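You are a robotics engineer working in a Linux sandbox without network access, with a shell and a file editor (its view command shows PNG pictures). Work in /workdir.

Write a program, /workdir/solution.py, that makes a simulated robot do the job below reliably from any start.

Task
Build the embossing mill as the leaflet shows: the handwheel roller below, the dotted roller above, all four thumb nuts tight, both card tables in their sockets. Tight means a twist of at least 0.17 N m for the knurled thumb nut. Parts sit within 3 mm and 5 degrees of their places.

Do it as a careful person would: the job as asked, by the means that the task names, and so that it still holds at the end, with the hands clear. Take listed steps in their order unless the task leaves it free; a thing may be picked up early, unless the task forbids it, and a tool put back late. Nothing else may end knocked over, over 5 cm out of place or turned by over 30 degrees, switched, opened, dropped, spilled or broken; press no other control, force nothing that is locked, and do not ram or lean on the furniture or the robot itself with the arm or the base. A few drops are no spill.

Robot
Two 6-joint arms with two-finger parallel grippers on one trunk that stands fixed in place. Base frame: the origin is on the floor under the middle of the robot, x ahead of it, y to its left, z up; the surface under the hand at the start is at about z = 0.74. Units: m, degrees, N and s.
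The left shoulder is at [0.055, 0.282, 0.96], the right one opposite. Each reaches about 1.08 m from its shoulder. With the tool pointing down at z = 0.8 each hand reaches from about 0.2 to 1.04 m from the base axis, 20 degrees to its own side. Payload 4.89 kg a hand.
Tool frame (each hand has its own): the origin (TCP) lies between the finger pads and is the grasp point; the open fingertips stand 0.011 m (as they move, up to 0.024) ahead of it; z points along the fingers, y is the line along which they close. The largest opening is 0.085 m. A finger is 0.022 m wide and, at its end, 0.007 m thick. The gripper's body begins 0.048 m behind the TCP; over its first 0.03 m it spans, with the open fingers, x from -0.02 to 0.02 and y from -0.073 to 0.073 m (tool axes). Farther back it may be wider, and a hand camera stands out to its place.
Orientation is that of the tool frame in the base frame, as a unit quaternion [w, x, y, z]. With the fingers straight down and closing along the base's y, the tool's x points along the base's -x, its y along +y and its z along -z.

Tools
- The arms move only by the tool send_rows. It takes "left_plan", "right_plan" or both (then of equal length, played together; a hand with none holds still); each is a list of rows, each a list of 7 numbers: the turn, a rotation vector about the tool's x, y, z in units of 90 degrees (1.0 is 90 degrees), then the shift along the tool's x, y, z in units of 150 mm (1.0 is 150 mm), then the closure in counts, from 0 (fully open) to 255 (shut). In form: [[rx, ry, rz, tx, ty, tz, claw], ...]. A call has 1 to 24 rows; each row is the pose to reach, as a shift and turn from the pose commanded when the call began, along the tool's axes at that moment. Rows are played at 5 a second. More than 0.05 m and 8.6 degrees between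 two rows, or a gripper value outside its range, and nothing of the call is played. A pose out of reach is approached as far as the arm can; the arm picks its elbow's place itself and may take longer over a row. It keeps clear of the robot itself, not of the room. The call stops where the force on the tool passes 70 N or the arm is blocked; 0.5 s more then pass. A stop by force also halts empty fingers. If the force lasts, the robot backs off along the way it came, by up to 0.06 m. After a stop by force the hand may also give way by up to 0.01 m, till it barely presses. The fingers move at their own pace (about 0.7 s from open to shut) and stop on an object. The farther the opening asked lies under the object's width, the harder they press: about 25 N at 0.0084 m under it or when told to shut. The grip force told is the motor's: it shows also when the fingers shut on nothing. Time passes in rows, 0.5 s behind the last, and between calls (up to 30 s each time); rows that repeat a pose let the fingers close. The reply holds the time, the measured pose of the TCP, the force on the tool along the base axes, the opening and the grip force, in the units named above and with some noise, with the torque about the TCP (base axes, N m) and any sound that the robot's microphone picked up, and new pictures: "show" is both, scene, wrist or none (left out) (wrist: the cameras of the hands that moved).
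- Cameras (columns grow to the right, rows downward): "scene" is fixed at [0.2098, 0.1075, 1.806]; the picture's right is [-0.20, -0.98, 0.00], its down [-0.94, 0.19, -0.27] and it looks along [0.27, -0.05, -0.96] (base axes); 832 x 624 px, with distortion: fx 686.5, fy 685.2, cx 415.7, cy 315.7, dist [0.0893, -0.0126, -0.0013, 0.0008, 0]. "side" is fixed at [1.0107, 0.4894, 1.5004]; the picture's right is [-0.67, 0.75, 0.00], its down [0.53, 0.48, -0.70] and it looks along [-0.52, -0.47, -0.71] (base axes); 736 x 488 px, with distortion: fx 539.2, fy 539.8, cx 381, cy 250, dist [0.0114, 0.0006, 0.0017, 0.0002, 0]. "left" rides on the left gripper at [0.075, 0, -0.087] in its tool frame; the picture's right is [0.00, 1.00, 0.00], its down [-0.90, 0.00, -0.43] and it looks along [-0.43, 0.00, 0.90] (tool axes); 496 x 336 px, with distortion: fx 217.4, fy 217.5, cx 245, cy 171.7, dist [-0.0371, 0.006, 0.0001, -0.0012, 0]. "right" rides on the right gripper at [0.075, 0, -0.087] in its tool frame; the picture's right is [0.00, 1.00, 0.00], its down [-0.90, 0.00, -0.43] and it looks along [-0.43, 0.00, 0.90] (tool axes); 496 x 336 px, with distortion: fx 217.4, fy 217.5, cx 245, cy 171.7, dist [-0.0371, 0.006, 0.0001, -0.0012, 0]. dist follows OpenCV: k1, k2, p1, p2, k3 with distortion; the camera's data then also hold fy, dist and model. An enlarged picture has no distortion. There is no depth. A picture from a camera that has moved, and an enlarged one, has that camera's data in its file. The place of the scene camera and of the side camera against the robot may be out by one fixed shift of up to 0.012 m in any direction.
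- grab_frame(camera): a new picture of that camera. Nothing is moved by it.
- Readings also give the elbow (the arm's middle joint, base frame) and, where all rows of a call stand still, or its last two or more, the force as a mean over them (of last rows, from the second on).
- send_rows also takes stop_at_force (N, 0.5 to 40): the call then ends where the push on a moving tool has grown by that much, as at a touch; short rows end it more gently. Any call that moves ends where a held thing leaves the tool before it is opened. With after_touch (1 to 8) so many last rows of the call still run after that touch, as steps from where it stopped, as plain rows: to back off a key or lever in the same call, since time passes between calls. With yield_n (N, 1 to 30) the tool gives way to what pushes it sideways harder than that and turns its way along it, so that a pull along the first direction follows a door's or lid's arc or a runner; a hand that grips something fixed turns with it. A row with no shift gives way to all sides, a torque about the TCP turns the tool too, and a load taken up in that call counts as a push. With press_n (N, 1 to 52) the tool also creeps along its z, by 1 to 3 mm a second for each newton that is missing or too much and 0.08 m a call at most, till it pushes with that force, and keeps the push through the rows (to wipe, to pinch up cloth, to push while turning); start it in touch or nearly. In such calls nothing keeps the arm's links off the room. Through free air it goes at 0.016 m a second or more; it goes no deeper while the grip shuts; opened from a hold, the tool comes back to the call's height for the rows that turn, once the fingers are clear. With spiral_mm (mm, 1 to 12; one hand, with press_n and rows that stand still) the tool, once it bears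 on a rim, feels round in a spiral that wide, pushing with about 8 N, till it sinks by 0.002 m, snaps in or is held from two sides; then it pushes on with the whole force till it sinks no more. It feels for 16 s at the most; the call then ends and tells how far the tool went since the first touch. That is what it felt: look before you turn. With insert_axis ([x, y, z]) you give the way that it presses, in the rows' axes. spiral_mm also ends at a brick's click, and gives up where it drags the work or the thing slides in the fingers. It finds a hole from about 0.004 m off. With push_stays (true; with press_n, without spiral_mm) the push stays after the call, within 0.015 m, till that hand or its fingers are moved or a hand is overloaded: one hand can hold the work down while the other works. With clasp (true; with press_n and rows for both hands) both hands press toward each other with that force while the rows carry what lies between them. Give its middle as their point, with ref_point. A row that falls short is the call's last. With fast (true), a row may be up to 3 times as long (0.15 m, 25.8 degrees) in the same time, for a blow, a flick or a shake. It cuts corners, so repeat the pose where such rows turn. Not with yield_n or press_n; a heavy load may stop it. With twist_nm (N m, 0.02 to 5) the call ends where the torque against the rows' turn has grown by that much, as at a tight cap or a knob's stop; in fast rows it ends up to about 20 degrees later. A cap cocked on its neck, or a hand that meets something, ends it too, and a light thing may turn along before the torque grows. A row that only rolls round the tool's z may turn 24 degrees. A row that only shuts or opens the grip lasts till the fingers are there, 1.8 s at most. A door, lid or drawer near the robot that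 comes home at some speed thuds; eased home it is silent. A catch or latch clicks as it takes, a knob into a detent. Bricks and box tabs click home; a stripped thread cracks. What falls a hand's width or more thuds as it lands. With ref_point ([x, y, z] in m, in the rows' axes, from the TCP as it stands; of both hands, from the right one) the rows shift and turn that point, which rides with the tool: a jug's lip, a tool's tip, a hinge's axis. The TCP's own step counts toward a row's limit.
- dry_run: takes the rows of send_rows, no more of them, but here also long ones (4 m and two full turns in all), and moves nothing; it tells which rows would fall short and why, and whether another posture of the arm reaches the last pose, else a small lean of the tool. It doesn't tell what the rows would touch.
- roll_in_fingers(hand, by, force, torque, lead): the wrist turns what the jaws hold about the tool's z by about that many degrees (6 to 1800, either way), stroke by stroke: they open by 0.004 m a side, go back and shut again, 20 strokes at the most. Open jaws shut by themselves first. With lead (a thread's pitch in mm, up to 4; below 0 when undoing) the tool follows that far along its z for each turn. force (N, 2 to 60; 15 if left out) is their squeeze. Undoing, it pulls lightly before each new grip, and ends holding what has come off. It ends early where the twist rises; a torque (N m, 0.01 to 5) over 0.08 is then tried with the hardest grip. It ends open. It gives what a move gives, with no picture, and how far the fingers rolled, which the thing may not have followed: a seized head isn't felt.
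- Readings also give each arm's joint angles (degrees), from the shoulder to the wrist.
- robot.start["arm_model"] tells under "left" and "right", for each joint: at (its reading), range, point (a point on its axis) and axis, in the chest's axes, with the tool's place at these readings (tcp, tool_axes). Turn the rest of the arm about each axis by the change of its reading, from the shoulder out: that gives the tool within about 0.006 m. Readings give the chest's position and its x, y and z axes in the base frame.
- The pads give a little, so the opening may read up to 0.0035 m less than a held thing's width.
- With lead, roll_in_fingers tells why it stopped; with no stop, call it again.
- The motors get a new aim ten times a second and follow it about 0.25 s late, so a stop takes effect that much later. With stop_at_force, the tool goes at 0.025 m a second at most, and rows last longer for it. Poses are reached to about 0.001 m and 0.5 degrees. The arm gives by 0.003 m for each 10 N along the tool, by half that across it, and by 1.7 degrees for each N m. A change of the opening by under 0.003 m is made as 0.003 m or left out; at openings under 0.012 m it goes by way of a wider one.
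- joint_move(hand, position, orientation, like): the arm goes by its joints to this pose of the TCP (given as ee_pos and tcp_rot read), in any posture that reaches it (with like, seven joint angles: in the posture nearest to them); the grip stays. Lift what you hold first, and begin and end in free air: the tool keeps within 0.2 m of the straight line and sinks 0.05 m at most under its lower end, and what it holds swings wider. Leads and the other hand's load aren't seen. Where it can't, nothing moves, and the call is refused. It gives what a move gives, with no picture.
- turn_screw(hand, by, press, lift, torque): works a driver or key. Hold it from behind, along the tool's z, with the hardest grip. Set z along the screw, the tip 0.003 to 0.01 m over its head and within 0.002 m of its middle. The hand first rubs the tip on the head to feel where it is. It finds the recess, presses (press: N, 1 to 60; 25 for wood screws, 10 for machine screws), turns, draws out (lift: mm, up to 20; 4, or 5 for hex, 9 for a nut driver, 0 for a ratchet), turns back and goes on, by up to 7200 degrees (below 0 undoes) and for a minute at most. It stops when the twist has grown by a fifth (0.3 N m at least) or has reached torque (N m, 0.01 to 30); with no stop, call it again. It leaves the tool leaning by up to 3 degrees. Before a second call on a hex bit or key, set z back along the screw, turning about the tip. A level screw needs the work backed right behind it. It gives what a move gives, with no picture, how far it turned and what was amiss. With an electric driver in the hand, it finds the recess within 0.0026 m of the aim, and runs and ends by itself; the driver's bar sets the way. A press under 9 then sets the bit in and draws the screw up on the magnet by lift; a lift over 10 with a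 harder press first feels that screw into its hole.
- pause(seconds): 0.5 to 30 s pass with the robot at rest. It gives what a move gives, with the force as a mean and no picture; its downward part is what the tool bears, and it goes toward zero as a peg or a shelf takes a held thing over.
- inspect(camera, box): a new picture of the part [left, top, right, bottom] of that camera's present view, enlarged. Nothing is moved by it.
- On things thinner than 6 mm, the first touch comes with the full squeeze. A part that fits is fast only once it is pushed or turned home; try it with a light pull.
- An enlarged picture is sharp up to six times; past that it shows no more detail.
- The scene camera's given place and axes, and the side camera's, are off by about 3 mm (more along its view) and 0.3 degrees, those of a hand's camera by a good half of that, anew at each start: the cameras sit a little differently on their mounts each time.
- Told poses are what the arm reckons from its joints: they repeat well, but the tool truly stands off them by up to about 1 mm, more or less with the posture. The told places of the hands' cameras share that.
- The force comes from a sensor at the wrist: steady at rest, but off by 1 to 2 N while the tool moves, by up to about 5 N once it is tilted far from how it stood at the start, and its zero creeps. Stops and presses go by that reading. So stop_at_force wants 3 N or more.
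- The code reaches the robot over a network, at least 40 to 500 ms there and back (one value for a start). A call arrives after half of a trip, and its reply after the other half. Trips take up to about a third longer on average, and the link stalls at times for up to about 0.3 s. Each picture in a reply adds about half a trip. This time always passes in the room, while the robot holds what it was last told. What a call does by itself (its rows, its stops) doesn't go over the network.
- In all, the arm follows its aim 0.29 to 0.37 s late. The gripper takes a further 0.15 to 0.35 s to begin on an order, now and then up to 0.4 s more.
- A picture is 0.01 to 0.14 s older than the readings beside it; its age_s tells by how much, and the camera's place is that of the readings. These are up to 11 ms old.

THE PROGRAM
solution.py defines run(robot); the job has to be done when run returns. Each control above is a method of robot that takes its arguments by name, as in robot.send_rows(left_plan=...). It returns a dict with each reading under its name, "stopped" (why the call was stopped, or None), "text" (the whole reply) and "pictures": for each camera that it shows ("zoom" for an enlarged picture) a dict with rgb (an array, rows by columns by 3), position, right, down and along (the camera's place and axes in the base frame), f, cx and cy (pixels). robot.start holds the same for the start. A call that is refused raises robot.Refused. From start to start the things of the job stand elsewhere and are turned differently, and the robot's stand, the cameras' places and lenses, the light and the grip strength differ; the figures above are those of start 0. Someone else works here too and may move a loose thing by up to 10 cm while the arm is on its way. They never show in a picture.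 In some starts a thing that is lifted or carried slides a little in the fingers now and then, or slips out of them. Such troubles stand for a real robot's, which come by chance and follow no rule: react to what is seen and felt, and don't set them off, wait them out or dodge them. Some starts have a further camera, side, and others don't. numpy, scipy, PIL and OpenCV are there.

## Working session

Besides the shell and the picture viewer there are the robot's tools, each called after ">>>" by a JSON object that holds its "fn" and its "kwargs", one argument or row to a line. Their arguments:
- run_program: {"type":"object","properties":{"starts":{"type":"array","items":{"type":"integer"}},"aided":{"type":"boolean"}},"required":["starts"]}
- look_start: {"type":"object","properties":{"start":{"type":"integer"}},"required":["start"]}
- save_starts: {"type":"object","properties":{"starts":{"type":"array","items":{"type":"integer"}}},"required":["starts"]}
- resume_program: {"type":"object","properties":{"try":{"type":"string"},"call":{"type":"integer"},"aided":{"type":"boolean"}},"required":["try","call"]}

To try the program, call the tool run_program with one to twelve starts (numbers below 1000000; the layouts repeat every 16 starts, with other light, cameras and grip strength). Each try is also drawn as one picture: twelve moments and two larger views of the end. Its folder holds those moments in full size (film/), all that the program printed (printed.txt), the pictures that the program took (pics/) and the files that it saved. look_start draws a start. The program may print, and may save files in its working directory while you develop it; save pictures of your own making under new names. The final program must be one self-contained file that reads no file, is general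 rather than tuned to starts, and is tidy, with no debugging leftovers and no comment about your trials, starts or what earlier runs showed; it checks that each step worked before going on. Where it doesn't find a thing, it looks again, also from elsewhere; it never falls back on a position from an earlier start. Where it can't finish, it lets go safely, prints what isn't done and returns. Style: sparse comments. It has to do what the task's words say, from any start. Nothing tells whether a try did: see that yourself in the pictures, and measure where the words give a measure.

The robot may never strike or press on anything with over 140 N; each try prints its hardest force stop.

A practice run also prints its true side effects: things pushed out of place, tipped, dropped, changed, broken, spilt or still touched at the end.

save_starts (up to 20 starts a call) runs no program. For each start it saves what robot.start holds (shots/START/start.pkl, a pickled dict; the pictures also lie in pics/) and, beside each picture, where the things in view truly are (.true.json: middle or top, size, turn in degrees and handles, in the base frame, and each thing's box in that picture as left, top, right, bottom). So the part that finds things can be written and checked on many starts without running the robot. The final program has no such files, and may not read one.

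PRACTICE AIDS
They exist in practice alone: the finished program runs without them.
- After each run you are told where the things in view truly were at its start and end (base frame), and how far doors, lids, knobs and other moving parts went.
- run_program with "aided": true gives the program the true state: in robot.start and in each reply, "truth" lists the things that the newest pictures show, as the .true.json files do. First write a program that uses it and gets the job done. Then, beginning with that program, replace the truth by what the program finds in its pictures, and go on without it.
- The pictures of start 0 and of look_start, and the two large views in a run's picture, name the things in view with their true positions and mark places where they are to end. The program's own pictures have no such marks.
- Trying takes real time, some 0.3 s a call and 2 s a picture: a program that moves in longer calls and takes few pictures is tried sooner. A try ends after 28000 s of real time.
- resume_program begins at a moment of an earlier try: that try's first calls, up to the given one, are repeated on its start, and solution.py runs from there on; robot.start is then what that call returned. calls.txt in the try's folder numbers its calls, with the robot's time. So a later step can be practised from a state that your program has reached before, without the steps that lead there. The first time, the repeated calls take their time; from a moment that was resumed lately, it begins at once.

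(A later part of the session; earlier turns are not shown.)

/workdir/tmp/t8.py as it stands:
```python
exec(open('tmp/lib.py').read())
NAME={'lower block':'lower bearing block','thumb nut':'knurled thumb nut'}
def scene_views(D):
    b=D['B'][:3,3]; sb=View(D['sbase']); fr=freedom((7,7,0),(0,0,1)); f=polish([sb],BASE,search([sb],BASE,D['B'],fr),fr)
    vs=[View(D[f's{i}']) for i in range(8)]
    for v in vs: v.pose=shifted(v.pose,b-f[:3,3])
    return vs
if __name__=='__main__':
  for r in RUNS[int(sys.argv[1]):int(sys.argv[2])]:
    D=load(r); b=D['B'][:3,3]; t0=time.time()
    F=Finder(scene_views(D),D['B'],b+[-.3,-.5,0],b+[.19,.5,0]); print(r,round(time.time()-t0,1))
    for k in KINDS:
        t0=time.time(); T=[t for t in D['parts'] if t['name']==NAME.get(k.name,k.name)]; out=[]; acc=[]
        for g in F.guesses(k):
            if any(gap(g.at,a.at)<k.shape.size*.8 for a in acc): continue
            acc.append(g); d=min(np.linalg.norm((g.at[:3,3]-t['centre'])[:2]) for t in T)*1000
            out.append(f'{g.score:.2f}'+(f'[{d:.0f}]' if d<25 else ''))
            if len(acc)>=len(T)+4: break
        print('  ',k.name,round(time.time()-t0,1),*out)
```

```bash
cd /workdir && cat src/e_arm.py src/f_plan.py
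```

```text
# ---------------------------------------------------------------- cameras and arms

class Trouble(Exception):
    """A step didn't work."""


class Camera:
    def __init__(self, robot, name):
        self.robot, self.name = robot, name
        self.wide, self.mount = View(robot.start["pictures"][name]), np.eye(4)

    def picture(self, points=None):
        """An enlarged picture that holds these points as far as the camera sees them, or its whole view."""
        pixels = np.array([(0, 0), self.wide.size]) if points is None else self.wide.project(points)
        lo = np.clip(pixels.min(0), 0, self.wide.size - 16)
        hi = np.clip(pixels.max(0), lo + 16, self.wide.size)
        reply = self.robot.inspect(camera=self.name, box=[int(v) for v in (*lo, *hi)])
        return View(reply["pictures"]["zoom"], self.mount)


class Arm(Camera):
    def __init__(self, robot, hand):
        super().__init__(robot, hand)
        self.reply, self.opening, self.side = robot.start, WIDEST, 1 if hand == "left" else -1
        self.shoulder = np.add(robot.start["arm_model"][hand]["point"][0], robot.start["chest position"])
        self.lens, self.base, self.load = inv(self.at) @ self.wide.pose, None, None

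    def read(self, name):
        return self.reply[f"{self.name}_{name}"]

    @property
    def at(self):
        return pose(self.read("ee_pos"), Rotation.from_quat(np.roll(self.read("tcp_rot"), -1)).as_matrix())

    def picture(self, points=None):
        self.wide.pose = self.at @ self.lens
        view = super().picture(points)
        view.covers = [(gripper_shape(self.read("width")), self.at, MM)]
        return view

    def vantage(self, point, yaw, pitch, distance):
        """The tool pose that shows a point, clear of the fingers, along a line that leans by pitch."""
        rot = turn(EZ, yaw) @ turn(EY, 12 - pitch) @ DOWN
        return pose(point + distance * turn(EZ, yaw) @ turn(EY, -pitch) @ EZ - rot @ self.lens[:3, 3], rot)

    def posture(self, tool):
        """The last joint's angle, the stretch of the arm, and the middles of the wrist's housings."""
        x, _, z, p = tool[:3].T
        centre = p - HAND_LENGTH * z
        out = centre - self.shoulder
        bearing = np.arctan2(out[1], out[0]) + self.side * np.arcsin(min(WRIST_ASIDE / np.hypot(*out[:2]), 1))
        across = np.array([-np.sin(bearing), np.cos(bearing), 0])
        ahead = unit(np.cross(z, across))
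        behind = centre - WRIST_AHEAD * ahead
        forearm = behind + self.side * WRIST_ASIDE * across
        roll = np.degrees(np.arctan2(np.cross(x, ahead) @ z, -x @ ahead))
        stretch = np.cross(across, EZ) @ (forearm - self.shoulder), np.linalg.norm(forearm - self.shoulder)
        return roll, stretch, np.array([centre + 0.07 * z, centre, behind, forearm])

    def reaches(self, tool):
        roll, (ahead, length), _ = self.posture(tool)
        return abs(roll) < 160 and ahead > 0.16 and length < 0.79

    def path(self, a, b, step):
        """Poses from a to b, turning the way round that the last joint allows."""
        lean = swing(a[:3, 2], b[:3, 2])
        wanted = self.posture(b)[0] - self.posture(a)[0]
        twist = (heading((lean @ a[:3, :3]).T @ b[:3, 0]) - wanted + 180) % 360 - 180 + wanted
        lean = Rotation.from_matrix(lean).as_rotvec()
        n = int(max(gap(a, b) / step, np.hypot(twist, np.degrees(np.linalg.norm(lean))) / 8)) + 1
        return [nudged(a @ pose(rot=turn(EZ, twist * t)), np.r_[b[:3, 3] - a[:3, 3], lean] * t)
                for t in np.arange(1, n + 1) / n]

    def rows(self, steps):
        claw = int(round(255 * (1 - self.opening / WIDEST)))
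        return {self.name + "_plan": [[*map(float, np.r_[rotvec(np.eye(4), d) * 2 / np.pi, d[:3, 3] / 0.15]), claw]
                                      for d in steps]}

    def send(self, way, **guard):
        """Plays the poses as rows. Tells whether a touch ended the move."""
        start = self.at
        for first in range(0, len(way), 20):
            steps = [inv(start) @ t for t in way[first:first + 20]]
            self.reply, start = self.robot.send_rows(**self.rows(steps), **guard), start @ steps[-1]
            if self.reply["stopped"]:
                if "as much as was asked" in self.reply["stopped"]:
                    return True
                raise Trouble(self.reply["stopped"])
        return False

    def press(self, force, spiral):
        """Pushes the load down, feeling round where it bears on a rim."""
        self.reply = self.robot.send_rows(**self.rows([np.eye(4)] * 2), press_n=force, spiral_mm=spiral,
                                          insert_axis=[float(v) for v in -self.at[2, :3]])

    def move(self, *stops, step=0.04, **guard):
        way = [self.at]
        for stop in stops:
            way += self.path(way[-1], stop, step)
        touched = self.send(way[1:] + way[-1:], **guard)
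        if not guard and (gap(self.at, way[-1]) > 8 * MM or angle(self.at, way[-1]) > 4):
            raise Trouble(f"the {self.name} arm fell short")
        return touched

    def jaws(self, opening):
        self.opening = float(np.clip(opening, 0, WIDEST))
        self.send([self.at])

    def holds(self, width):
        return abs(self.read("width") - width) < 3.5 * MM and self.read("finger_force") > 5


# ---------------------------------------------------------------- choosing grasps

Load = namedtuple("Load", "kind held width")
Plan = namedtuple("Plan", "cost grasp opening goal")
FRAME = np.vstack([BASE.skin(), CRADLES.skin(), [p for p in BOARD.skin() if BOARD.distance(p[None] * (1.01, 1.005, 1)) > MM / 4]])


@functools.lru_cache(64)
def gripper_corners(width):
    return gripper_shape(width, True).skin(0.025)


def tilt(tool):
    return np.degrees(np.arccos(np.clip(-tool[..., 2, 2], -1, 1)))


class Room:
    """What an arm must keep clear of. Room to things that are known exactly counts double."""

    def __init__(self, arm, built, loose):
        self.arm, self.base = arm, arm.base
        self.exact = apply(arm.base, np.vstack([FRAME] + [apply(slot, kind.skin) for kind, slot in built]))
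        self.rough = np.vstack([np.zeros((0, 3))] + [apply(p.at, p.kind.skin) for p in loose])

    def walls(self, points):
        """Distance from the wall on the right and from where the leaflet may stand."""
        x, y, z = apply(inv(self.base), points).T
        return np.minimum(y + 0.655, np.max([0.135 + 0.48 * z - 0.88 * x, np.abs(y) - 0.27, z - 0.26], axis=0))

    def around(self, shape, at, reach):
        """Room between a posed shape and the things on the table."""
        room = np.inf
        for points, worth in ((self.exact, 2), (self.rough, 1)):
            near = points[np.square(points - at[:3, 3]).sum(1) < reach ** 2]
            room = min(room, worth * shape.distance(apply(inv(at), near)).min(initial=np.inf))
        return room

    def clearance(self, tool, width):
        corners = apply(tool, gripper_corners(width))
        room = min(2 * over_ground(self.base, corners).min(), self.walls(corners).min() / 5)
        if room < MM:
            return room
        return min(room, self.around(gripper_shape(width, True), tool, 0.1 + tilt(tool) * 0.002))

    def admits(self, tool):
        """Whether the arm reaches the pose with its wrist clear of everything."""
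        wrist = self.arm.posture(tool)[2]
        return (self.arm.reaches(tool) and self.walls(wrist).min() > 0.08
                and over_ground(self.base, wrist[1:]).min() > 0.125 and cdist(wrist, self.exact[::4]).min() > 0.07)

    def penalty(self, tool, width, opening):
        """What it costs to close or open the jaws at this pose, and to come and go along the fingers."""
        room = np.inf
        for back, w in [(0, width), (0, opening)] + [(0.015, opening), (0.035, opening)] * int(tilt(tool) > 5):
            room = min(room, self.clearance(tool @ pose((0, 0, -back)), w))
            if room < MM:
                return np.inf
        above = shifted(tool, EZ * 0.11)
        return 40 * max(1 - room / (7 * MM), 0) ** 2 if self.admits(tool) and self.arm.reaches(above) else np.inf

    def plan(self, kind, start, goals, grasps, chance=0.0):
        """The best grasp to take a part from start (None: it is held) to one of the goals (cost, pose)."""
        @functools.lru_cache(None)
        def picking(i):
            grasp = grasps[i]
            if start is None:
                return 0.0, None
            own = apply(inv(grasp.at), kind.skin)
            openings = [(min(grasp.width + more * MM, WIDEST), cost) for more, cost in ((16, 0), (9, 2))]
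            if min(gripper_shape(w, True).distance(own).min() for w in (grasp.width + 3 * MM, openings[0][0])) < MM:
                return np.inf, None
            return min((cost + self.penalty(start @ grasp.at, grasp.width, w), w) for w, cost in openings)

        def effort(tools, weight):
            lean, yaw = tilt(tools), np.degrees(np.arctan2(tools[..., 1, 0] + tools[..., 0, 1], tools[..., 1, 1] - tools[..., 0, 0]))
            return np.where(lean < 61, weight * lean ** 2 + 0.02 * np.abs(yaw), np.inf)

        poses = np.array([g.at for g in grasps])
        costs = np.array([g.cost for g in grasps]) + chance * RNG.random(len(grasps))
        if start is not None:
            costs += effort(start @ poses, 0.005)
        costs = np.array([costs + cost + effort(goal @ poses, 0.008) for cost, goal in goals])
        best, checked = Plan(np.inf, None, None, None), 0
        for j, i in zip(*np.unravel_index(np.argsort(costs, axis=None), costs.shape)):
            if costs[j, i] >= best.cost or checked > (300 if best.grasp else 2500):
                break
            cost, opening = picking(i)
            if costs[j, i] + cost < best.cost:
                grasp, goal, checked = grasps[i], goals[j][1], checked + 1
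                cost += costs[j, i] + self.penalty(goal @ grasp.at, grasp.width, release(grasp.width))
                best = min(best, Plan(cost, grasp, opening, goal), key=lambda p: p.cost)
        return best if best.grasp else None

    def spots(self, kind, rests):
        """Free places on the board where a part can be laid down, as goals."""
        grid = apply(self.base, np.mgrid[-0.18:0.061:0.02, -0.32:0.321:0.02, 0:1].reshape(3, -1).T)
        things = np.vstack([self.exact[::3], self.rough[::3]])
        free, goals = cdist(grid[:, :2], things[:, :2]).min(1), []
        free -= 0.01 * (grid[:, 1] - self.base[1, 3]) * -self.arm.side / 0.3
        for _ in range(5):
            spot = grid[free.argmax()]
            free[np.linalg.norm(grid - spot, axis=1) < 0.07] = -1
            for (cost, rest), yaw in itertools.product(rests, range(0, 360, 30)):
                rot = turn(EZ, yaw) @ rest
                goal = pose(spot + EZ * (2 * MM - (kind.skin @ rot[2]).min()), rot)
                room = self.around(kind.shape, shifted(goal, EZ * MM), 0.15)
                if room > 6 * MM:
                    goals.append((cost + 0.1 / room, goal))
        return goals


def release(width):
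    return min(width + 9 * MM, WIDEST)
```

```bash
cd /workdir && cat src/g_job.py
```

```text
# ---------------------------------------------------------------- the job

TABLE_TOP, CARRY, NUT_RISE, NUT_TORQUE = 0.74, 0.108, 6.5 * MM, 0.25


def box(middle, half):
    return middle + np.array(list(itertools.product((-1, 1), repeat=3))) * half


def spot_base(camera):
    """The pose of the green base as this camera sees it, or None."""
    lo, hi = np.array([0.1, -0.6, TABLE_TOP + 0.027]), np.array([1.1, 0.6, 0])
    top, filled = overhead([camera.picture()], lo, hi, 1000)
    green = cv2.morphologyEx(np.uint8(filled & (likeness(top.log, GREEN) > 0.5)), cv2.MORPH_OPEN, np.ones((5, 5)))
    blobs = cv2.findContours(green, cv2.RETR_EXTERNAL, cv2.CHAIN_APPROX_SIMPLE)[0]
    for blob in sorted(blobs, key=cv2.contourArea, reverse=True)[:2]:
        (u, v), (w, h), spin = cv2.minAreaRect(blob)
        yaw = (90 - spin + 90 * (w > h)) % 180 - 90
        at = pose((lo[0] + u * MM, hi[1] - v * MM, TABLE_TOP + 9 * MM), turn(EZ, yaw))
        views, basis = [camera.picture(box(at[:3, 3] + 0.04 * EZ, (0.1, 0.1, 0.05)))], freedom((5, 5, 0), (0, 0, 2))
        at = polish(views, BASE, search(views, BASE, at, basis), basis)
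        if support(views, BASE, at, slack=0.6)[0] > 0.35 and min(w, h) > 100:
            return at
    return None


class Job:
    def __init__(self, robot):
        self.robot, self.scene = robot, Camera(robot, "scene")
        self.arms = [Arm(robot, hand) for hand in HANDS]
        self.arm, self.base = self.arms[0], None
        self.loose, self.refuted, self.built, self.slack = [], [], [], []

    # -------- moving about

    def room(self, but=None):
        return Room(self.arm, self.built, [p for p in self.loose if p is not but])

    def raised(self, tool):
        """The pose, lifted till the gripper and its load pass over the studs."""
        points = gripper_corners(self.arm.load.width if self.arm.load else self.arm.opening)
        if self.arm.load:
            points = np.vstack([points, apply(self.arm.load.held, self.arm.load.kind.skin)])
        return shifted(tool, EZ * max(self.base[2, 3] + CARRY - apply(tool, points)[:, 2].min(), 0))

    def travel(self, target):
        """Goes up, and across to the target or to a safe height over it."""
        arm = self.arm
        if gap(arm.at, self.raised(arm.at)) > 5 * MM:
            arm.move(self.raised(arm.at), step=0.03)
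        arm.move(*map(self.raised, arm.path(arm.at, self.raised(target), 0.04)))

    def park(self):
        aside = pose((0.76, self.base[1, 3] + (0.52 if self.arm.side > 0 else -0.38), TABLE_TOP + 0.36), DOWN)
        if gap(self.arm.at, aside) > 0.02:
            self.travel(aside)

    def use(self, arm):
        if arm is not self.arm:
            self.park()
            self.arm = arm

    def look(self, point, half, pitches=(-5, 30), distance=0.25):
        """Pictures of a place from as many sides as there are pitches, or None where the arm can't get there."""
        arm, room = self.arm, self.room()
        for yaw in arm.side * np.array([0, 45, -45, 90, -90, 135, -135]):
            tools = [arm.vantage(point, yaw, pitch, distance) for pitch in pitches]
            if all(room.admits(t) and room.clearance(t, WIDEST) > 8 * MM for t in tools):
                arm.opening, views = WIDEST, []
                for tool in tools:
                    self.travel(tool)
                    views.append(arm.picture(box(point, half)))
                return views
        return None

    # -------- finding things

    def find_base(self):
        for lift in (0, 0.1, 0.1):
            for arm in self.arms if lift else ():
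                arm.move(shifted(arm.at, (0.05, 0, lift)))
            for camera in [self.scene] + self.arms:
                self.base = spot_base(camera)
                if self.base is not None:
                    return camera
        raise Trouble("the base isn't to be seen")

    def begin(self):
        """Finds the base, and measures by it how each camera truly sits."""
        first, seen = self.find_base(), self.base
        self.park()
        for arm in self.arms[::-1]:
            self.use(arm)
            arm.base, views = self.base, []
            middle, room = self.base[:3, 3] + 0.036 * EZ, self.room()
            for yaw, pitch in ((-85, 0), (-85, 40), (0, 45), (85, 40), (85, 0)):
                tools = [arm.vantage(middle, yaw * arm.side * k, pitch, d) for k in (1, 0.7, 0.4) for d in (0.25, 0.3)]
                for tool in [t for t in tools if room.admits(t) and room.clearance(t, WIDEST) > 3 * MM][:1]:
                    self.travel(tool)
                    views.append(arm.picture(box(middle + 0.01 * EZ, (0.07, 0.095, 0.04))))
            if len(views) < 3:
                raise Trouble("the base is out of reach")
            basis = freedom((7, 7, 2), (0, 0, 1))
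            arm.base, arm.mount = calibrate(views, BASE, search(views, BASE, self.base, basis))
            if support(views, BASE, arm.base, slack=0.5)[0] < 0.3:
                raise Trouble("the base doesn't look as it should")
            self.base = arm.base
        self.park()
        seen = seen if first is self.scene else spot_base(self.scene)
        if seen is not None:
            told = self.scene.wide.told
            self.scene.mount = inv(told) @ shifted(told, self.base[:3, 3] - seen[:3, 3])

    def solids(self, base):
        return [(BASE, base), (CRADLES, base)] + [(kind.shape, base @ slot) for kind, slot in self.built]

    def covers(self, base, but=None):
        return [(s, at, 0.5 * MM) for s, at in self.solids(base) if s is not but]

    def free_slots(self, kind):
        return [slot for slot in kind.slots if not any(slot is taken for _, taken in self.built)]

    def survey(self, thorough=False):
        """Finds the loose parts with the scene camera, and with the hands' cameras where that won't do."""
        wanted = {k: len(self.free_slots(k)) for k in KINDS if self.free_slots(k)}
        middle = self.base[:3, 3]
        self.park()
        tiles = [self.scene.picture(box(middle + (x, y, 0.01), (0.14, 0.145, 0)))
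                 for x in (-0.18, 0.08) for y in (-0.39, -0.13, 0.13, 0.39)]
        finders = [Finder(tiles, self.base, middle + (-0.275, -0.49, 0), middle + (0.18, 0.49, 0))]
        self.loose = gather(finders, wanted, self.solids(self.base), self.refuted)
        if thorough or sum(p.score > 0.48 or p.kind.axis == 1 for p in self.loose) < sum(wanted.values()):
            for arm in sorted(self.arms, key=lambda a: a is not self.arm):
                self.use(arm)
                for y, half in ((0.11, 0.13), (0.32, 0.2)):
                    point = middle + (-0.06, y * arm.side, 0)
                    if self.look(point, (0.2, 0.2, 0), (0,), 0.38):
                        tiles = [arm.picture(box(point + (x, k * half / 2, 0), (0.15, half / 2 + 0.05, 0)))
                                 for x in (-0.11, 0.15) for k in (-1, 1)]
                        finders.append(Finder(tiles, arm.base, point + (-0.215, -half, 0), point + (0.28, half, 0)))
            self.loose = gather(finders, wanted, self.solids(self.base), self.refuted)

    def examine(self, rough):
        """Looks at a part from close by. Gives its exact pose, and corrects those of its neighbours."""
        arm, kind, point = self.arm, rough.kind, rough.at[:3, 3]
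        half = max(1.25 * kind.shape.size + 0.02, 0.055)
        views = self.look(point, (half, half, 0))
        if not views:
            return None
        others = [p for p in self.loose if p is not rough]
        covers = self.covers(arm.base) + [(p.kind.shape, p.at, 0) for p in others if p.kind.shape.size > 0.02]
        part = identify(views, arm.base, kind, point, covers)
        if part.score < 0.42:
            self.refuted.append(rough)
            raise Trouble(f"the {kind.name} isn't where it seemed to be")
        covers = self.covers(arm.base) + [(kind.shape, part.at, MM)]
        for i, other in enumerate(others):
            if support(views, other.kind.shape, other.at, covers)[1] > 60:
                fit = refit(views, other.kind, other.at, freedom((2, 2, 3), (4, 4, 2)), covers)
                others[i] = fit if fit.score > 0.45 else other
        self.loose = others + [part]
        return part

    # -------- handling

    def pick(self, part, plan):
        arm, kind, width = self.arm, part.kind, plan.grasp.width
        tool = part.at @ plan.grasp.at
        before = tool @ pose((0, 0, -0.045))
        self.travel(before)
        arm.opening = plan.opening
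        arm.move(before)
        views, covers = [arm.picture(apply(part.at, 1.3 * kind.skin))], self.covers(arm.base)
        fit = refit(views, kind, part.at, freedom((0.7, 0.7, 0.1), (0, 0, 0.3)), covers)
        if fit.score < 0.33 or gap(fit.at, part.at) > 2.5 * MM:
            raise Trouble(f"the {kind.name} has moved")
        tool = fit.at @ plan.grasp.at
        if arm.move(tool, step=0.005, stop_at_force=6) and gap(arm.at, tool) > 2.5 * MM:
            raise Trouble(f"the fingers met something on their way to the {kind.name}")
        arm.jaws(width - 10 * MM)
        if not arm.holds(width):
            raise Trouble(f"the fingers missed the {kind.name}")
        arm.load = Load(kind, inv(arm.at) @ fit.at, width)
        self.loose = [p for p in self.loose if p is not part]
        if arm.move(shifted(arm.at, EZ * 0.015), step=0.005, stop_at_force=18):
            arm.load = None
            raise Trouble(f"the {kind.name} doesn't come free")

    def feel_load(self):
        """Measures how the part sits in the fingers. Gives the picture."""
        arm, (kind, held, width) = self.arm, self.arm.load
        if not arm.holds(width):
            raise Trouble(f"the {kind.name} has slipped out")
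        at, axes = arm.at @ held, arm.at[:3, :3]
        views = [arm.picture(apply(at, kind.skin * 1.15) + np.outer(np.sign(kind.skin[:, 0]), EX) * 0.004)]
        calm = refit(views, kind, at, freedom((0.7, 0.4, 0.25), (0.3, 0.7, 0.3), axes))
        slid = max((refit(views, kind, at, freedom((4, 0.4, 4), (1, 6, 0.5), axes)) for _ in range(3)), key=lambda f: f.score)
        fit = slid if slid.score > 1.2 * calm.score else calm
        if fit.score < 0.3:
            raise Trouble(f"the {kind.name} doesn't sit in the fingers as it should")
        arm.load = Load(kind, inv(arm.at) @ fit.at, width)
        return views[0]

    def aim(self, slot):
        """Measures the held part and the base in one view. Gives the tool pose that seats the part."""
        arm, close = self.arm, self.feel_load()
        view = arm.picture(box(apply(arm.base, slot[:3, 3] * (0.5, 0.5, 0) + 0.04 * EZ), (0.06, 0.07, 0.03)))
        view.pose = close.pose
        covers = self.covers(arm.base, BASE) + [(arm.load.kind.shape, arm.at @ arm.load.held, MM)]
        base = polish([view], BASE, arm.base, freedom((0.5, 0.5, 0.25), 0), covers, (1, 0.7, 0.5, 0.3, 0.2, 0.2))
        return base @ slot @ inv(arm.load.held)

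    def lower(self, seat, spiral):
        """Presses the load down till the tool is at this height. Tells whether it got there."""
        arm = self.arm
        for _ in range(4):
            before = arm.at[2, 3]
            arm.press(arm.load.kind.push, spiral)
            if arm.at[2, 3] < seat + 1.8 * MM:
                return True
            if arm.at[2, 3] > before - MM or not arm.holds(arm.load.width):
                break
        return False

    def let_go(self):
        arm = self.arm
        arm.jaws(release(arm.load.width if arm.load else arm.read("width")))
        arm.load = None
        arm.move(arm.at @ pose((0, 0, -0.035)), step=0.015)

    def insert(self, slot):
        """Sets the held part on its place; slot is its pose on the base."""
        arm, kind = self.arm, self.arm.load.kind
        bottom = NUT_RISE * (kind is NUT)
        self.travel(arm.base @ slot @ inv(arm.load.held))
        seated = self.aim(slot)
        for spiral in (3, 4, 5):
            room = self.room()
            if room.clearance(shifted(seated, EZ * bottom), arm.load.width) < -MM or not room.admits(seated):
                raise Trouble(f"the {kind.name} has turned in the fingers")
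            arm.move(shifted(seated, EZ * (kind.entry + 5 * MM)), step=0.01)
            seated = self.aim(slot)
            arm.move(shifted(seated, EZ * (kind.entry + 3 * MM)))
            if self.lower(seated[2, 3] + bottom, spiral):
                return self.let_go()
            arm.move(shifted(arm.at, EZ * (seated[2, 3] + kind.entry + 5 * MM - arm.at[2, 3])), step=0.005)
        raise Trouble(f"the {kind.name} doesn't go into its place")

    def lay_down(self, goal):
        arm, kind = self.arm, self.arm.load.kind
        self.travel(goal @ inv(arm.load.held))
        self.feel_load()
        tool = goal @ inv(arm.load.held)
        arm.move(shifted(tool, EZ * 0.012), step=0.03)
        arm.move(shifted(tool, -EZ * 0.004), step=MM, stop_at_force=4)
        self.loose.append(Part(kind, arm.at @ arm.load.held, 1.0))
        self.let_go()

    def seen_in_place(self, kind, slot):
        """Whether the present view, or else a look from two sides, shows the part on its place."""
        arm = self.arm
        at, covers = arm.base @ slot, [c for c in self.covers(arm.base) if gap(c[1], arm.base @ slot) > MM]
        views = [arm.picture(apply(at, 1.4 * kind.skin))]
        for _ in range(2):
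            fit = refit(views, kind, at, freedom((0.5, 0.5, 1), 0.4), covers)
            if fit.score > 0.35 and gap(fit.at, at) < 2.2 * MM and angle(fit.at, at) < 3:
                return True
            views = self.look(at[:3, 3], 1.3 * kind.shape.size * np.array([1, 1, 0]) + 0.01) or views
        return False

    def tighten(self, slot):
        """Turns the nut that sits on this stud till it is tight. Tells whether it is."""
        arm, width = self.arm, NUT.grasps[0].width
        nut = refit(self.look_down(slot), NUT, arm.base @ shifted(slot, EZ * NUT_RISE), freedom((0.3, 0.3, 2), 0)).at
        tool = pose(nut[:3, 3] + EZ * (fingertip(width) - 3.5 * MM), arm.at[:3, :3])
        arm.move(tool, step=0.005, stop_at_force=6)
        for _ in range(5):
            arm.reply = self.robot.roll_in_fingers(hand=arm.name, by=1200, force=15, torque=NUT_TORQUE, lead=1.0)
            if "stopped" in arm.reply["text"] or arm.at[2, 3] < tool[2, 3] - NUT_RISE - 2 * MM:
                break
        tight = "rose to the torque" in arm.reply["text"]
        self.let_go()
        return tight

    def look_down(self, slot):
        arm = self.arm
        upright = swing(arm.at[:3, 2], -EZ) @ arm.at[:3, :3]
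        tool = pose(apply(arm.base, slot[:3, 3]) + EZ * 0.06, upright if arm.reaches(pose(arm.at[:3, 3], upright)) else DOWN)
        arm.opening = release(NUT.grasps[0].width)
        self.travel(tool)
        return [arm.picture(box(apply(arm.base, slot[:3, 3]), 0.022))]

    # -------- the steps

    def fit_one(self, kind, chance):
        """Takes one part of this kind to its place, or lays it down so that it can be taken there."""
        def arms_for(part):
            side = apply(inv(self.base), part.at[:3, 3])[1] + 0.04 * self.arm.side
            return sorted(self.arms, key=lambda a: -a.side * side)

        parts = [p for p in self.loose if p.kind is kind]
        if not parts:
            raise Trouble(f"no {kind.name} is to be seen")
        part = max(parts, key=lambda p: (p.score > 0.5) + (arms_for(p)[0] is self.arm) / 2 + 0.1 * chance * RNG.random())
        for arm in arms_for(part):
            self.use(arm)
            found = self.examine(part)
            if not found:
                continue
            part, room, rise = found, self.room(found), EZ * NUT_RISE * (kind is NUT)
            slots = sorted(self.free_slots(kind), key=lambda s: -s[1, 3] * arm.side)[:2]
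            goals = [(3.0 * (s[1, 3] * arm.side < 0), shifted(arm.base @ s @ t, rise)) for s in slots for t in kind.twins]
            plan = room.plan(kind, part.at, goals, kind.grasps, chance)
            if plan and plan.cost < 70:
                slot, posed = min(slots, key=lambda s: gap(arm.base @ s, plan.goal)), inv(arm.base) @ shifted(plan.goal, -rise)
                self.pick(part, plan)
                self.insert(posed)
                tight = kind is not NUT or self.tighten(slot)
                self.travel(arm.at)
                if not self.seen_in_place(kind, slot):
                    raise Trouble(f"the {kind.name} isn't on its place")
                self.built.append((kind, slot))
                self.slack += [] if tight else [slot]
                return
            plan = room.plan(kind, part.at, room.spots(kind, self.rests(kind)), kind.grasps, chance)
            if plan:
                self.pick(part, plan)
                return self.lay_down(plan.goal)
        raise Trouble(f"there is no way to take the {kind.name}")

    @staticmethod
    def rests(kind):
        """The ways to lay a part down, the upright ones cheapest."""
        ways = [(0, t[:3, :3]) for t in kind.twins if t[2, 2] < 0] + [(0, np.eye(3))]
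        return ways + [(80, turn(axis, 90 * k)) for axis in [EY if kind is KINDS[6] else EX] for k in (-1, 1) if kind.axis != 1]

    def clear_hand(self):
        """Lays down what the hand still holds, and opens it."""
        arm = self.arm
        if arm.load and arm.holds(arm.load.width):
            kind, held, width = arm.load
            room = self.room()
            plan = room.plan(kind, None, room.spots(kind, self.rests(kind)), [Grasp(inv(held), width, 0)])
            tool = plan.goal @ inv(held) if plan else arm.at
            self.travel(tool)
            arm.move(shifted(tool, EZ * 0.025), step=0.03)
            arm.move(shifted(tool, -EZ * 0.02), step=2 * MM, stop_at_force=4)
        if arm.load or arm.read("finger_force") > 5:
            self.let_go()

    def build(self):
        self.begin()
        self.survey()
        for kind in KINDS:
            troubles = 0
            for _ in range(len(kind.slots) + 12):
                if not self.free_slots(kind):
                    break
                try:
                    self.fit_one(kind, min(4.0 * troubles, 12))
                except Trouble as why:
                    print(f"{why}; trying again")
                    troubles += 1
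                    self.clear_hand()
                    self.survey(thorough=troubles > 1 and troubles % 2 == 0)
            if self.free_slots(kind):
                raise Trouble(f"the {kind.name} couldn't be fitted")


def run(robot):
    job = Job(robot)
    try:
        job.build()
    except (Trouble, robot.Refused) as why:
        print(f"stopped: {why}")
    if job.base is not None:
        job.clear_hand()
        job.park()
    missing = [k.name for k in KINDS for _ in job.free_slots(k)]
    print(f"not fitted: {', '.join(missing)}" if missing else "all parts are fitted")
    if job.slack:
        print(f"{len(job.slack)} of the nuts aren't tight")
```

```bash
cd /workdir && cat tmp/dev.py tmp/replay.py tmp/rl.py tmp/lib.py pics.py mk.sh
```

```text
# ================================================================ DEV
import pickle, sys, time, traceback
np.set_printoptions(precision=1, suppress=True, linewidth=220)
DEV = dict(log=None, job=None, rec=None, depth=0)


def log(*a):
    rec = DEV['rec']
    print(f"{len(rec.calls):4d} {rec.clock:6.0f} " + ' ' * DEV['depth'], *a, file=DEV['log'], flush=True)


def show(t):
    job = DEV['job']
    base = job.arm.base if job.arm.base is not None else job.base if job.base is not None else np.eye(4)
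    t = inv(base) @ t
    return f"{t[:3, 3] * 1000} z{t[:3, 2] * 57.3} h{heading(t[:3, 1]):.1f}"


def brief(v):
    if isinstance(v, Part): return f"<{v.kind.name} {show(v.at)} s{v.score:.2f}>"
    if isinstance(v, Plan): return f"<cost {v.cost:.0f} w{v.grasp.width * 1000:.0f}/{(v.opening or 0) * 1000:.0f} at{v.grasp.at[:3, 3] * 1000} tilt{tilt(v.goal @ v.grasp.at):.0f} goal {show(v.goal)}>"
    if isinstance(v, (Kind, Arm)): return v.name
    if isinstance(v, np.ndarray) and v.shape == (4, 4): return show(v) if v[2, 3] > 0.5 else f"{v[:3, 3] * 1000}"
    if isinstance(v, (float, np.floating)): return f"{v:.4f}"
    if isinstance(v, (bool, int, str, np.bool_)) or v is None: return str(v)
    return '.'


class Rec:
    def __init__(self, robot):
        self.r, self.start, self.Refused, self.calls, self.clock = robot, robot.start, robot.Refused, [], 0

    def __getattr__(self, name):
        def call(**kw):
            try:
                o = getattr(self.r, name)(**kw)
            except self.Refused as e:
                self.calls.append((name, kw, str(e)))
                log('REFUSED', name, str(e)[:300])
                raise
            slim = dict(o)
            slim['pictures'] = {k: {a: b for a, b in p.items() if a != 'rgb'} for k, p in o.get('pictures', {}).items()}
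            self.calls.append((name, kw, slim))
            self.clock = o.get('clock', self.clock)
            if name not in ('inspect', 'grab_frame'):
                h = kw.get('hand') or ('left' if 'left_plan' in kw else 'right' if 'right_plan' in kw else DEV['job'].arm.name)
                at = pose(o[h + '_ee_pos'], Rotation.from_quat(np.roll(o[h + '_tcp_rot'], -1)).as_matrix())
                opts = {k: v for k, v in kw.items() if not k.endswith('plan') and k not in ('hand', 'insert_axis')}
                extra = [l for l in o['text'].split('\n') if not l.startswith(('clock', 'left_', 'right_', 'chest ', 'left joints', 'right joints')) and l != o['stopped']]
                log('-', name[:4], h[0], len(kw.get(h + '_plan', [])), opts or '', show(at), f"w{o[h + '_width'] * 1000:.1f} g{o[h + '_finger_force']:.0f}",
                    np.array(o[h + '_force']), (o['stopped'] or '')[:90], *[l[:250] for l in extra])
            return o
        return call


def traced(owner, name):
    f = getattr(owner, name)

    def g(self, *a, **kw):
        log(name, *map(brief, a))
        DEV['depth'] += 1
        t0 = time.process_time()
        try:
            out = f(self, *a, **kw)
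        except Trouble as e:
            log('TROUBLE', name, e)
            raise
        finally:
            DEV['depth'] -= 1
        if out is not None or name == 'plan':
            log('=', name, brief(out), f"cpu {time.process_time() - t0:.1f}")
        if name == 'survey':
            for p in self.loose: log('   ', brief(p))
        if name == 'begin':
            for arm in self.arms: log('   base', arm.base[:3, 3] * 1000, heading(arm.base[:3, 0]), 'mount', arm.mount[:3, 3] * 1000)
        if name == 'feel_load':
            log('   held', self.arm.load.held[:3, 3] * 1000, np.degrees(Rotation.from_matrix(self.arm.load.held[:3, :3]).as_rotvec()))
        return out
    setattr(owner, name, g)


for _n in [n for n in vars(Job) if n in ('begin survey examine pick feel_load aim lower insert lay_down seen_in_place tighten fit_one '
                                          'clear_hand use check_all undo fix').split()]:
    traced(Job, _n)
traced(Room, 'plan')
_refit, _init, _run, _print = refit, Job.__init__, run, print


def refit(views, kind, at, *a, **kw):
    out, who = _refit(views, kind, at, *a, **kw), sys._getframe(1).f_code.co_name
    if who == '<genexpr>' or who == '<listcomp>': who = sys._getframe(2).f_code.co_name
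    if who not in ('identify', 'gather', 'examine'):
        log('  fit', who, f"s{out.score:.2f} d{(out.at[:3, 3] - at[:3, 3]) * 1000} a{angle(at, out.at):.1f}")
    return out


def _job_init(self, robot):
    _init(self, robot)
    DEV['job'] = self


Job.__init__ = _job_init


def run(robot):
    DEV['log'], DEV['rec'] = DEV['log'] or open('log.txt', 'w'), Rec(robot)
    try:
        _run(DEV['rec'])
    except Exception:
        traceback.print_exc(file=DEV['log'])
        print(traceback.format_exc()[-500:])
    finally:
        DEV['log'].flush()
        if DEV['log'] is not sys.stdout:
            pickle.dump(dict(start=robot.start, calls=DEV['rec'].calls), open('rec.pkl', 'wb'))
        print('clock', DEV['rec'].clock, 'calls', len(DEV['rec'].calls))


class Abort(Exception):
    pass


_clear = Job.clear_hand


def _limited(self):
    DEV['n'] = DEV.get('n', 0) + 1
    if DEV['n'] > LIMIT:
        raise Abort('too many troubles')
    return _clear(self)


Job.clear_hand = _limited
LIMIT = 3
"""Fake robot that replays a recorded try."""
import pickle,glob,cv2,numpy as np
class Done(BaseException): pass
class Fake:
    class Refused(Exception): pass
    def __init__(s,r,upto=10**9):
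        D=pickle.load(open(r+'/rec.pkl','rb')); s.start,s.calls,s.i,s.r,s.upto=D['start'],D['calls'],0,r,upto
        files=sorted((f for f in glob.glob(r+'/pics/*.png') if '/000_' not in f),key=lambda f:int(f.split('/')[-1].split('_')[0]))
        keys=[(i,k) for i,(n,kw,o) in enumerate(s.calls) if isinstance(o,dict) for k in sorted(o['pictures'])]
        s.files=dict(zip(keys,files))
    def file(s,call): return [f for (i,k),f in s.files.items() if i==call-1][0]
    def reply(s,i):
        name,kw,o=s.calls[i]; o=dict(o)
        o['pictures']={k:dict(p,rgb=cv2.imread(s.files[i,k])[...,::-1].copy()) for k,p in o['pictures'].items()}
        return o
    def __getattr__(s,name):
        def call(**kw):
            if s.i>=min(len(s.calls),s.upto) or s.calls[s.i][0]!=name: raise Done(s.i)
            s.i+=1
            if isinstance(s.calls[s.i-1][2],str): raise s.Refused(s.calls[s.i-1][2])
            return s.reply(s.i-1)
        return call
exec(open('tmp/lib.py').read())
exec(open('src/g_job.py').read())
exec(open('tmp/replay.py').read())
def started(r):
    """Job after begin(), from a recorded try (cached calibration)."""
    r=glob.glob('runs/'+r.replace('_','_start'))[0]; F=Fake(r); job=Job(F)
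    if not os.path.exists(r+'/cal.pkl'):
        job.begin(); pickle.dump((job.base,job.scene.mount,[(a.base,a.mount) for a in job.arms]),open(r+'/cal.pkl','wb'))
    job.base,job.scene.mount,arms=pickle.load(open(r+'/cal.pkl','rb'))
    for a,(b,m) in zip(job.arms,arms): a.base,a.mount=b,m
    return job,F
def view(job,F,call):
    n,kw,o=F.calls[call-1]; cam=job.scene if kw['camera']=='scene' else job.arms[HANDS.index(kw['camera'])]
    v=View(F.reply(call-1)['pictures']['zoom'],cam.mount)
    if cam is not job.scene:
        cam.reply=[c[2] for c in F.calls[:call] if c[0]!='inspect' and isinstance(c[2],dict)][-1]
        v.covers=[(gripper_shape(cam.read('width')),cam.at,MM)]
    return v
def surveys(F):
    s=[i+1 for i,c in enumerate(F.calls) if c[0]=='inspect' and c[1]['camera']=='scene']
    return [c for c in s if all(c+k in s for k in range(8)) and c-1 not in s]
import pickle,glob,time,os,sys
exec(''.join(open(f).read() for f in sorted(glob.glob('src/[a-f]_*.py')))+open('tmp/vis.py').read())
from mont import mont
np.set_printoptions(precision=2,suppress=True,linewidth=220)
RUNS=sorted(glob.glob('runs/00[89]_start*'),key=lambda r:int(r.split('start')[1])%16)
def load(r):
    D=pickle.load(open(r+'/views.pkl','rb'))
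    D['B']=pose(np.array([t for t in D['truth'] if t['name']=='mill base'][0]['centre'])-[0,0,.047]); D['parts']=[t for t in D['truth'] if t['name'] not in('mill base','grey work board','embossing mill leaflet')]
    return D
"""pics.py OUT COLS SCALE RUN:call,call ... -> montage of the pictures of those calls"""
import sys; sys.path.insert(0,'tmp')
from replay import *
from mont import mont
fs=[]
for a in sys.argv[4:]:
    r,cs=a.split(':'); F=Fake(glob.glob('runs/'+r.replace('_','_start'))[0]); fs+=[F.file(int(c)) for c in cs.split(',')]
mont(fs,sys.argv[1],int(sys.argv[2]),float(sys.argv[3]))
cd /workdir; cat src/[a-g]_*.py > solution.py; for f in "$@"; do cat tmp/$f.py >> solution.py; done; python3 -c "import solution" && wc -l solution.py
```

View /workdir/start0/pics/000_scene.png

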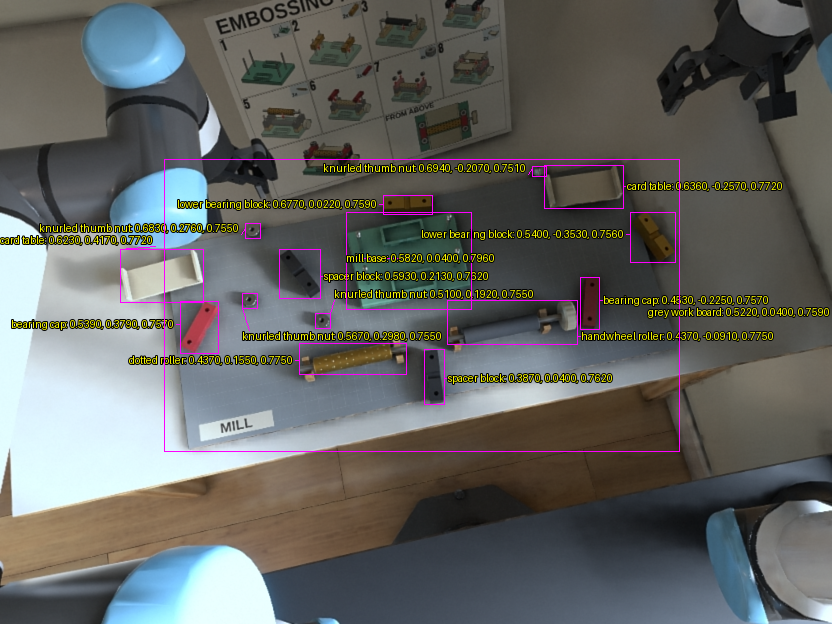

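```bash
cd /workdir && ls runs/012_start129 runs/012_start129/film | head -40; grep -v ' - send' runs/012_start129/log.txt | cut -c1-170 | head -90; cat tmp/t9.py tmp/t10.py tmp/vis.py
```

```text
runs/012_start129:
calls.txt
film
film.png
log.txt
pics
printed.txt
rec.pkl
solution.py

runs/012_start129/film:
00_0s.png
01_28s.png
02_85s.png
03_125s.png
04_188s.png
05_246s.png
06_349s.png
07_457s.png
08_737s.png
09_973s.png
10_1403s.png
11_1545s.png
   0      0  begin
   3      6   use right
  13     24   use left
  25     53     base [482.5  39.5 749.1] 0.09707502056963761 mount [-1.6 -0.8 -5.1]
  25     53     base [482.4  39.1 748.6] 0.15064868618072844 mount [ 0.   0.4 -1.8]
  25     53  survey
  33     53      <handwheel roller [-144.3 -115.5   25.6] z[ 0.  -3.5 57.2] h90.7 s0.52>
  33     53      <dotted roller [-144.2  114.9   20.9] z[-0.  -1.2 57.3] h90.4 s0.52>
  33     53      <card table [  46.4 -335.7   21.1] z[ 1.7 -2.7 57.2] h-143.5 s0.64>
  33     53      <card table [ 74.  343.5  21.5] z[ 1.7  1.9 57.2] h169.6 s0.57>
  33     53      <lower block [-197.1    4.    10.7] z[-3.3 -3.6 57.1] h-97.1 s0.70>
  33     53      <lower block [ -28.9 -254.8    9.2] z[ 0.3  0.3 57.3] h90.1 s0.62>
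  33     53      <spacer block [-30.2 144.9  12.7] z[ 0.1  0.1 57.3] h90.2 s0.70>
  33     53      <spacer block [ -35.5 -122.9   13.8] z[ 0.2  0.1 57.3] h105.8 s0.58>
  33     53      <bearing cap [ 38.5 201.    7.9] z[-0.1 -0.2 57.3] h124.0 s0.73>
  33     53      <bearing cap [   2.9 -215.3    7.9] z[ 0.7  4.  57.2] h-99.6 s0.64>
  33     53      <thumb nut [-100.   163.4    5.8] z[-11.3  -9.2  55.4] h91.1 s0.58>
  33     53      <thumb nut [-156.5 -289.5    7.4] z[ 6.   6.4 56.6] h90.2 s0.57>
  33     53      <thumb nut [ -88.2 -296.4    7.1] z[-0.6  7.7 56.8] h90.0 s0.55>
  33     53      <thumb nut [-114.1  311.8    6.5] z[-0.4 -7.7 56.8] h89.9 s0.50>
  33     53  fit_one lower block 0.0000
  33     53   use left
  33     53   examine <lower block [-197.1    4.    10.7] z[-3.3 -3.6 57.1] h-97.1 s0.70>
  37     80   = examine <lower block [-198.3    4.5   10.8] z[ 0.  -0.1 57.3] h-97.2 s0.81> cpu 1.6
  37     80   plan lower block [-198.3    4.5   10.8] z[ 0.  -0.1 57.3] h-97.2 . . 0.0000
  37     80   = plan <cost 0 w20/36 at[-0.   0.  18.5] tilt0 goal [ 0. 70. 28.] z[-0.  -0.  57.3] h-90.0> cpu 0.0
  37     80   pick <lower block [-198.3    4.5   10.8] z[ 0.  -0.1 57.3] h-97.2 s0.81> <cost 0 w20/36 at[-0.   0.  18.5] tilt0 goal [ 0. 70. 28.] z[-0.  -0.  57.3] h-90.0
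  40     87      fit pick s0.81 d[-0.   0.   0.2] a0.0
  43     95   insert [ 0. 70. 28.]
  45     99    aim [ 0. 70. 28.]
  45     99     feel_load
  46     99        fit feel_load s0.83 d[-0.2  0.5  0.4] a0.2
  46     99        fit feel_load s0.83 d[-0.2  0.5  0.4] a0.2
  46     99        fit feel_load s0.83 d[-0.2  0.5  0.4] a0.2
  46     99        fit feel_load s0.83 d[-0.2  0.5  0.4] a0.4
  46     99     = feel_load . cpu 0.1
  46     99        held [ 0.4  0.5 18.6] [180.   -0.2  -0.3]
  47     99    = aim [ 0.4 69.9 47. ] z[  0.2  -0.  -57.3] h89.8 cpu 0.2
  48    102    aim [ 0. 70. 28.]
  48    102     feel_load
  49    102        fit feel_load s0.82 d[ 0.4 -0.3  0.1] a0.6
  49    102        fit feel_load s0.82 d[ 0.4 -0.4  0.2] a0.4
  49    102        fit feel_load s0.84 d[ 0.4 -0.4  0.3] a0.2
  49    102        fit feel_load s0.83 d[ 0.4 -0.4  0.3] a0.1
  49    102     = feel_load . cpu 0.1
  49    102        held [-0.1  0.2 18.5] [179.4  -0.2  -0.2]
  50    102    = aim [ 0.1 70.2 46.9] z[  0.2  -0.6 -57.3] h89.9 cpu 0.2
  51    105    lower 0.7959 3
  52    125    = lower True cpu 0.0
  56    132   seen_in_place lower block [ 0. 70. 28.]
  57    132      fit seen_in_place s0.85 d[-0.8  0.2  0.5] a0.2
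  57    132   = seen_in_place True cpu 0.0
  57    132  fit_one lower block 0.0000
  57    132   use right
  58    137   examine <lower block [ -29.1 -254.4    9.9] z[ 0.3  0.3 57.3] h90.0 s0.62>
  62    143   = examine <lower block [ -30.8 -255.    10.6] z[-0.  -0.  57.3] h90.0 s0.87> cpu 1.5
  62    143   plan lower block [ -30.8 -255.    10.6] z[-0.  -0.  57.3] h90.0 . . 0.0000
  62    143   = plan <cost 4 w20/29 at[-0.   0.  18.5] tilt0 goal [  0. -70.  28.] z[-0.   0.  57.3] h90.0> cpu 0.4
  62    143   pick <lower block [ -30.8 -255.    10.6] z[-0.  -0.  57.3] h90.0 s0.87> <cost 4 w20/29 at[-0.   0.  18.5] tilt0 goal [  0. -70.  28.] z[-0.   0.  57.3] h90.
  65    149      fit pick s0.83 d[-0.2 -0.1  0.5] a0.0
  68    157   insert [  0. -70.  28.]
  70    161    aim [  0. -70.  28.]
  70    161     feel_load
  71    161        fit feel_load s0.83 d[ 0.1 -1.1 -0.8] a0.2
  71    161        fit feel_load s0.83 d[ 0.1 -1.1 -0.9] a0.1
  71    161        fit feel_load s0.83 d[ 0.1 -1.1 -0.9] a0.1
  71    161        fit feel_load s0.83 d[ 0.1 -1.1 -0.9] a0.1
  71    161     = feel_load . cpu 0.1
  71    161        held [-0.3 -0.9 19. ] [  -0.3 -179.9    0.3]
  72    161    = aim [ -0.8 -69.1  47.2] z[  0.1  -0.2 -57.3] h89.8 cpu 0.1
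  73    164    aim [  0. -70.  28.]
  73    164     feel_load
  74    164        fit feel_load s0.80 d[0.1 0.1 0.7] a0.2
  74    164        fit feel_load s0.80 d[-0.1  0.2  1. ] a0.1
  74    164        fit feel_load s0.81 d[-0.1  0.1  1. ] a0.3
  74    164        fit feel_load s0.81 d[-0.1  0.1  1. ] a0.2
  74    164     = feel_load . cpu 0.1
  74    164        held [-0.4 -0.8 18.3] [  0.3 180.   -0.2]
  75    164    = aim [ -0.6 -68.9  46.8] z[ -0.   -0.1 -57.3] h89.8 cpu 0.1
  76    167    lower 0.7954 3
  77    179    = lower True cpu 0.0
  81    185   seen_in_place lower block [  0. -70.  28.]
  82    185      fit seen_in_place s0.85 d[-0.1 -0.4  1.2] a0.1
  82    185   = seen_in_place True cpu 0.0
  82    185  fit_one handwheel roller 0.0000
  82    185   use right
  82    185   examine <handwheel roller [-144.9 -114.7   26.5] z[-0.  -1.  57.3] h90.3 s0.71>
  86    191   = examine <handwheel roller [-145.3 -114.5   26.2] z[-0.  -0.5 57.3] h90.1 s0.63> cpu 2.1
  86    191   plan handwheel roller [-145.3 -114.5   26.2] z[-0.  -0.5 57.3] h90.1 . . 0.0000
  86    191   = plan <cost 6 w26/42 at[ 0.   5.  16.2] tilt0 goal [-0.  0. 38.] z[-0.   0.  57.3] h90.0> cpu 0.3
__name__='x'
exec(open('tmp/t8.py').read())
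ims=[]
for r in RUNS[int(sys.argv[1]):int(sys.argv[2])]:
    D=load(r); b=D['B'][:3,3]; t0=time.time()
    F=Finder(scene_views(D),D['B'],b+[-.275,-.48,0],b+[.17,.48,0])
    for extra in (0,):
      P=gather([F],{k:len(k.slots)+2*(k is NUT) for k in KINDS},[(BASE,D['B']),(CRADLES,D["B"])],[]); print(r[-2:],round(time.time()-t0),end=' ')
      for k in KINDS:
        T=[t for t in D['parts'] if t['name']==NAME.get(k.name,k.name)]; out=[]
        for g in P:
            if g.kind is k:
                c=apply(g.at,(0,-.016*(k.name[0]=='h'),0)); d=min(np.linalg.norm((c-t['centre'])) for t in T)*1000
                out.append(f'{g.score*100:.0f}'+(f'[{d:.0f}]' if d<25 else '!'))
        print(k.name[:2],*out,end=' ')
      print()
    ims.append(np.rot90(draw(View(dict(position=F.top.eye,right=EX,down=-EY,along=-EZ,f=F.top.f,cx=F.top.centre[0]+.5,cy=F.top.centre[1]+.5,rgb=F.top.rgb.astype('uint8'))),[(p.kind.shape,p.at) for p in P])).copy())
    cv2.imwrite(f'tmp/top{r[-2:]}.jpg',ims[-1])
exec(open('tmp/lib.py').read())
KN={{'lower block':'lower bearing block','thumb nut':'knurled thumb nut'}.get(k.name,k.name):k for k in KINDS}
def calib(D):
    if not os.path.exists(D['r']+'/cal.pkl'):
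        pickle.dump({h:calibrate([View(D[f'{h}{i}']) for i in range(5)],BASE,D['B']) for h in HANDS},open(D['r']+'/cal.pkl','wb'))
    return pickle.load(open(D['r']+'/cal.pkl','rb'))
if __name__=='__main__':
  res=[]
  for r in RUNS[int(sys.argv[1]):int(sys.argv[2])]:
    D=load(r); D['r']=r; C=calib(D); print(r[-2:],[(C[h][0][:3,3]-D['B'][:3,3])*1000 for h in HANDS]); bad=[]
    for k in D:
        if k.startswith('look') and k.endswith('_0'):
            t=D[k]['thing']; h=D[k]['hand']; kind=KN[t['name']]; zs=[D[k],D[k[:-1]+'1']]; vs=[View(z,C[h][1]) for z in zs]
            for v,z in zip(vs,zs): v.covers=[(gripper_shape(.085),z['tool'],MM)]
            t0=time.time(); p=identify(vs,C[h][0],kind,np.array(t['centre'])+RNG.normal(0,.004,3),[])
            c=apply(p.at,(0,-.016*(kind.name[0]=='h'),0)); d=(c-t['centre'])*1000-(C[h][0][:3,3]-D['B'][:3,3])*1000
            tilt=between(p.at[:3,2],EZ) if kind.axis!=1 else abs(90-between(p.at[:3,1],EZ))
            if kind.name[0]=='s': tilt=min(tilt,180-tilt)
            res.append((kind.name,p.score,*d,tilt-t['tilt'],time.time()-t0))
            if np.linalg.norm(d)>2.2 or abs(tilt-t['tilt'])>2 or p.score<.42:
                print('  ',k,kind.name,round(p.score,2),d,'tilt',round(tilt,1),t['tilt']); cv2.imwrite(f'tmp/bad{r[-2:]}_{k}.jpg',np.vstack([draw(v,[(kind.shape,p.at)]) for v in vs]))
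  for k in KINDS:
    a=np.array([x[1:] for x in res if x[0]==k.name]); print(k.name,'score',np.percentile(a[:,0],[0,50]),'d',np.median(a[:,1:4],0),a[:,1:4].std(0),'t',a[:,-1].mean().round(1))
def draw(view,items,k=1):
    im=cv2.resize(view.rgb[...,::-1],None,fx=k,fy=k,interpolation=cv2.INTER_CUBIC)
    for it in items:
        shape,at=it[:2]
        e=Edges(view,shape,at,1*MM,it[2] if len(it)>2 else ())
        if not e.count: continue
        st=e.matches(0.3*MM)[1]
        for p,s in zip(e.pixels,st):
            cv2.circle(im,(int(round((p[0]+.5)*k-.5)),int(round((p[1]+.5)*k-.5))),1,(0,255,0) if s>0.3 else (255,0,255),-1)
    return im
```

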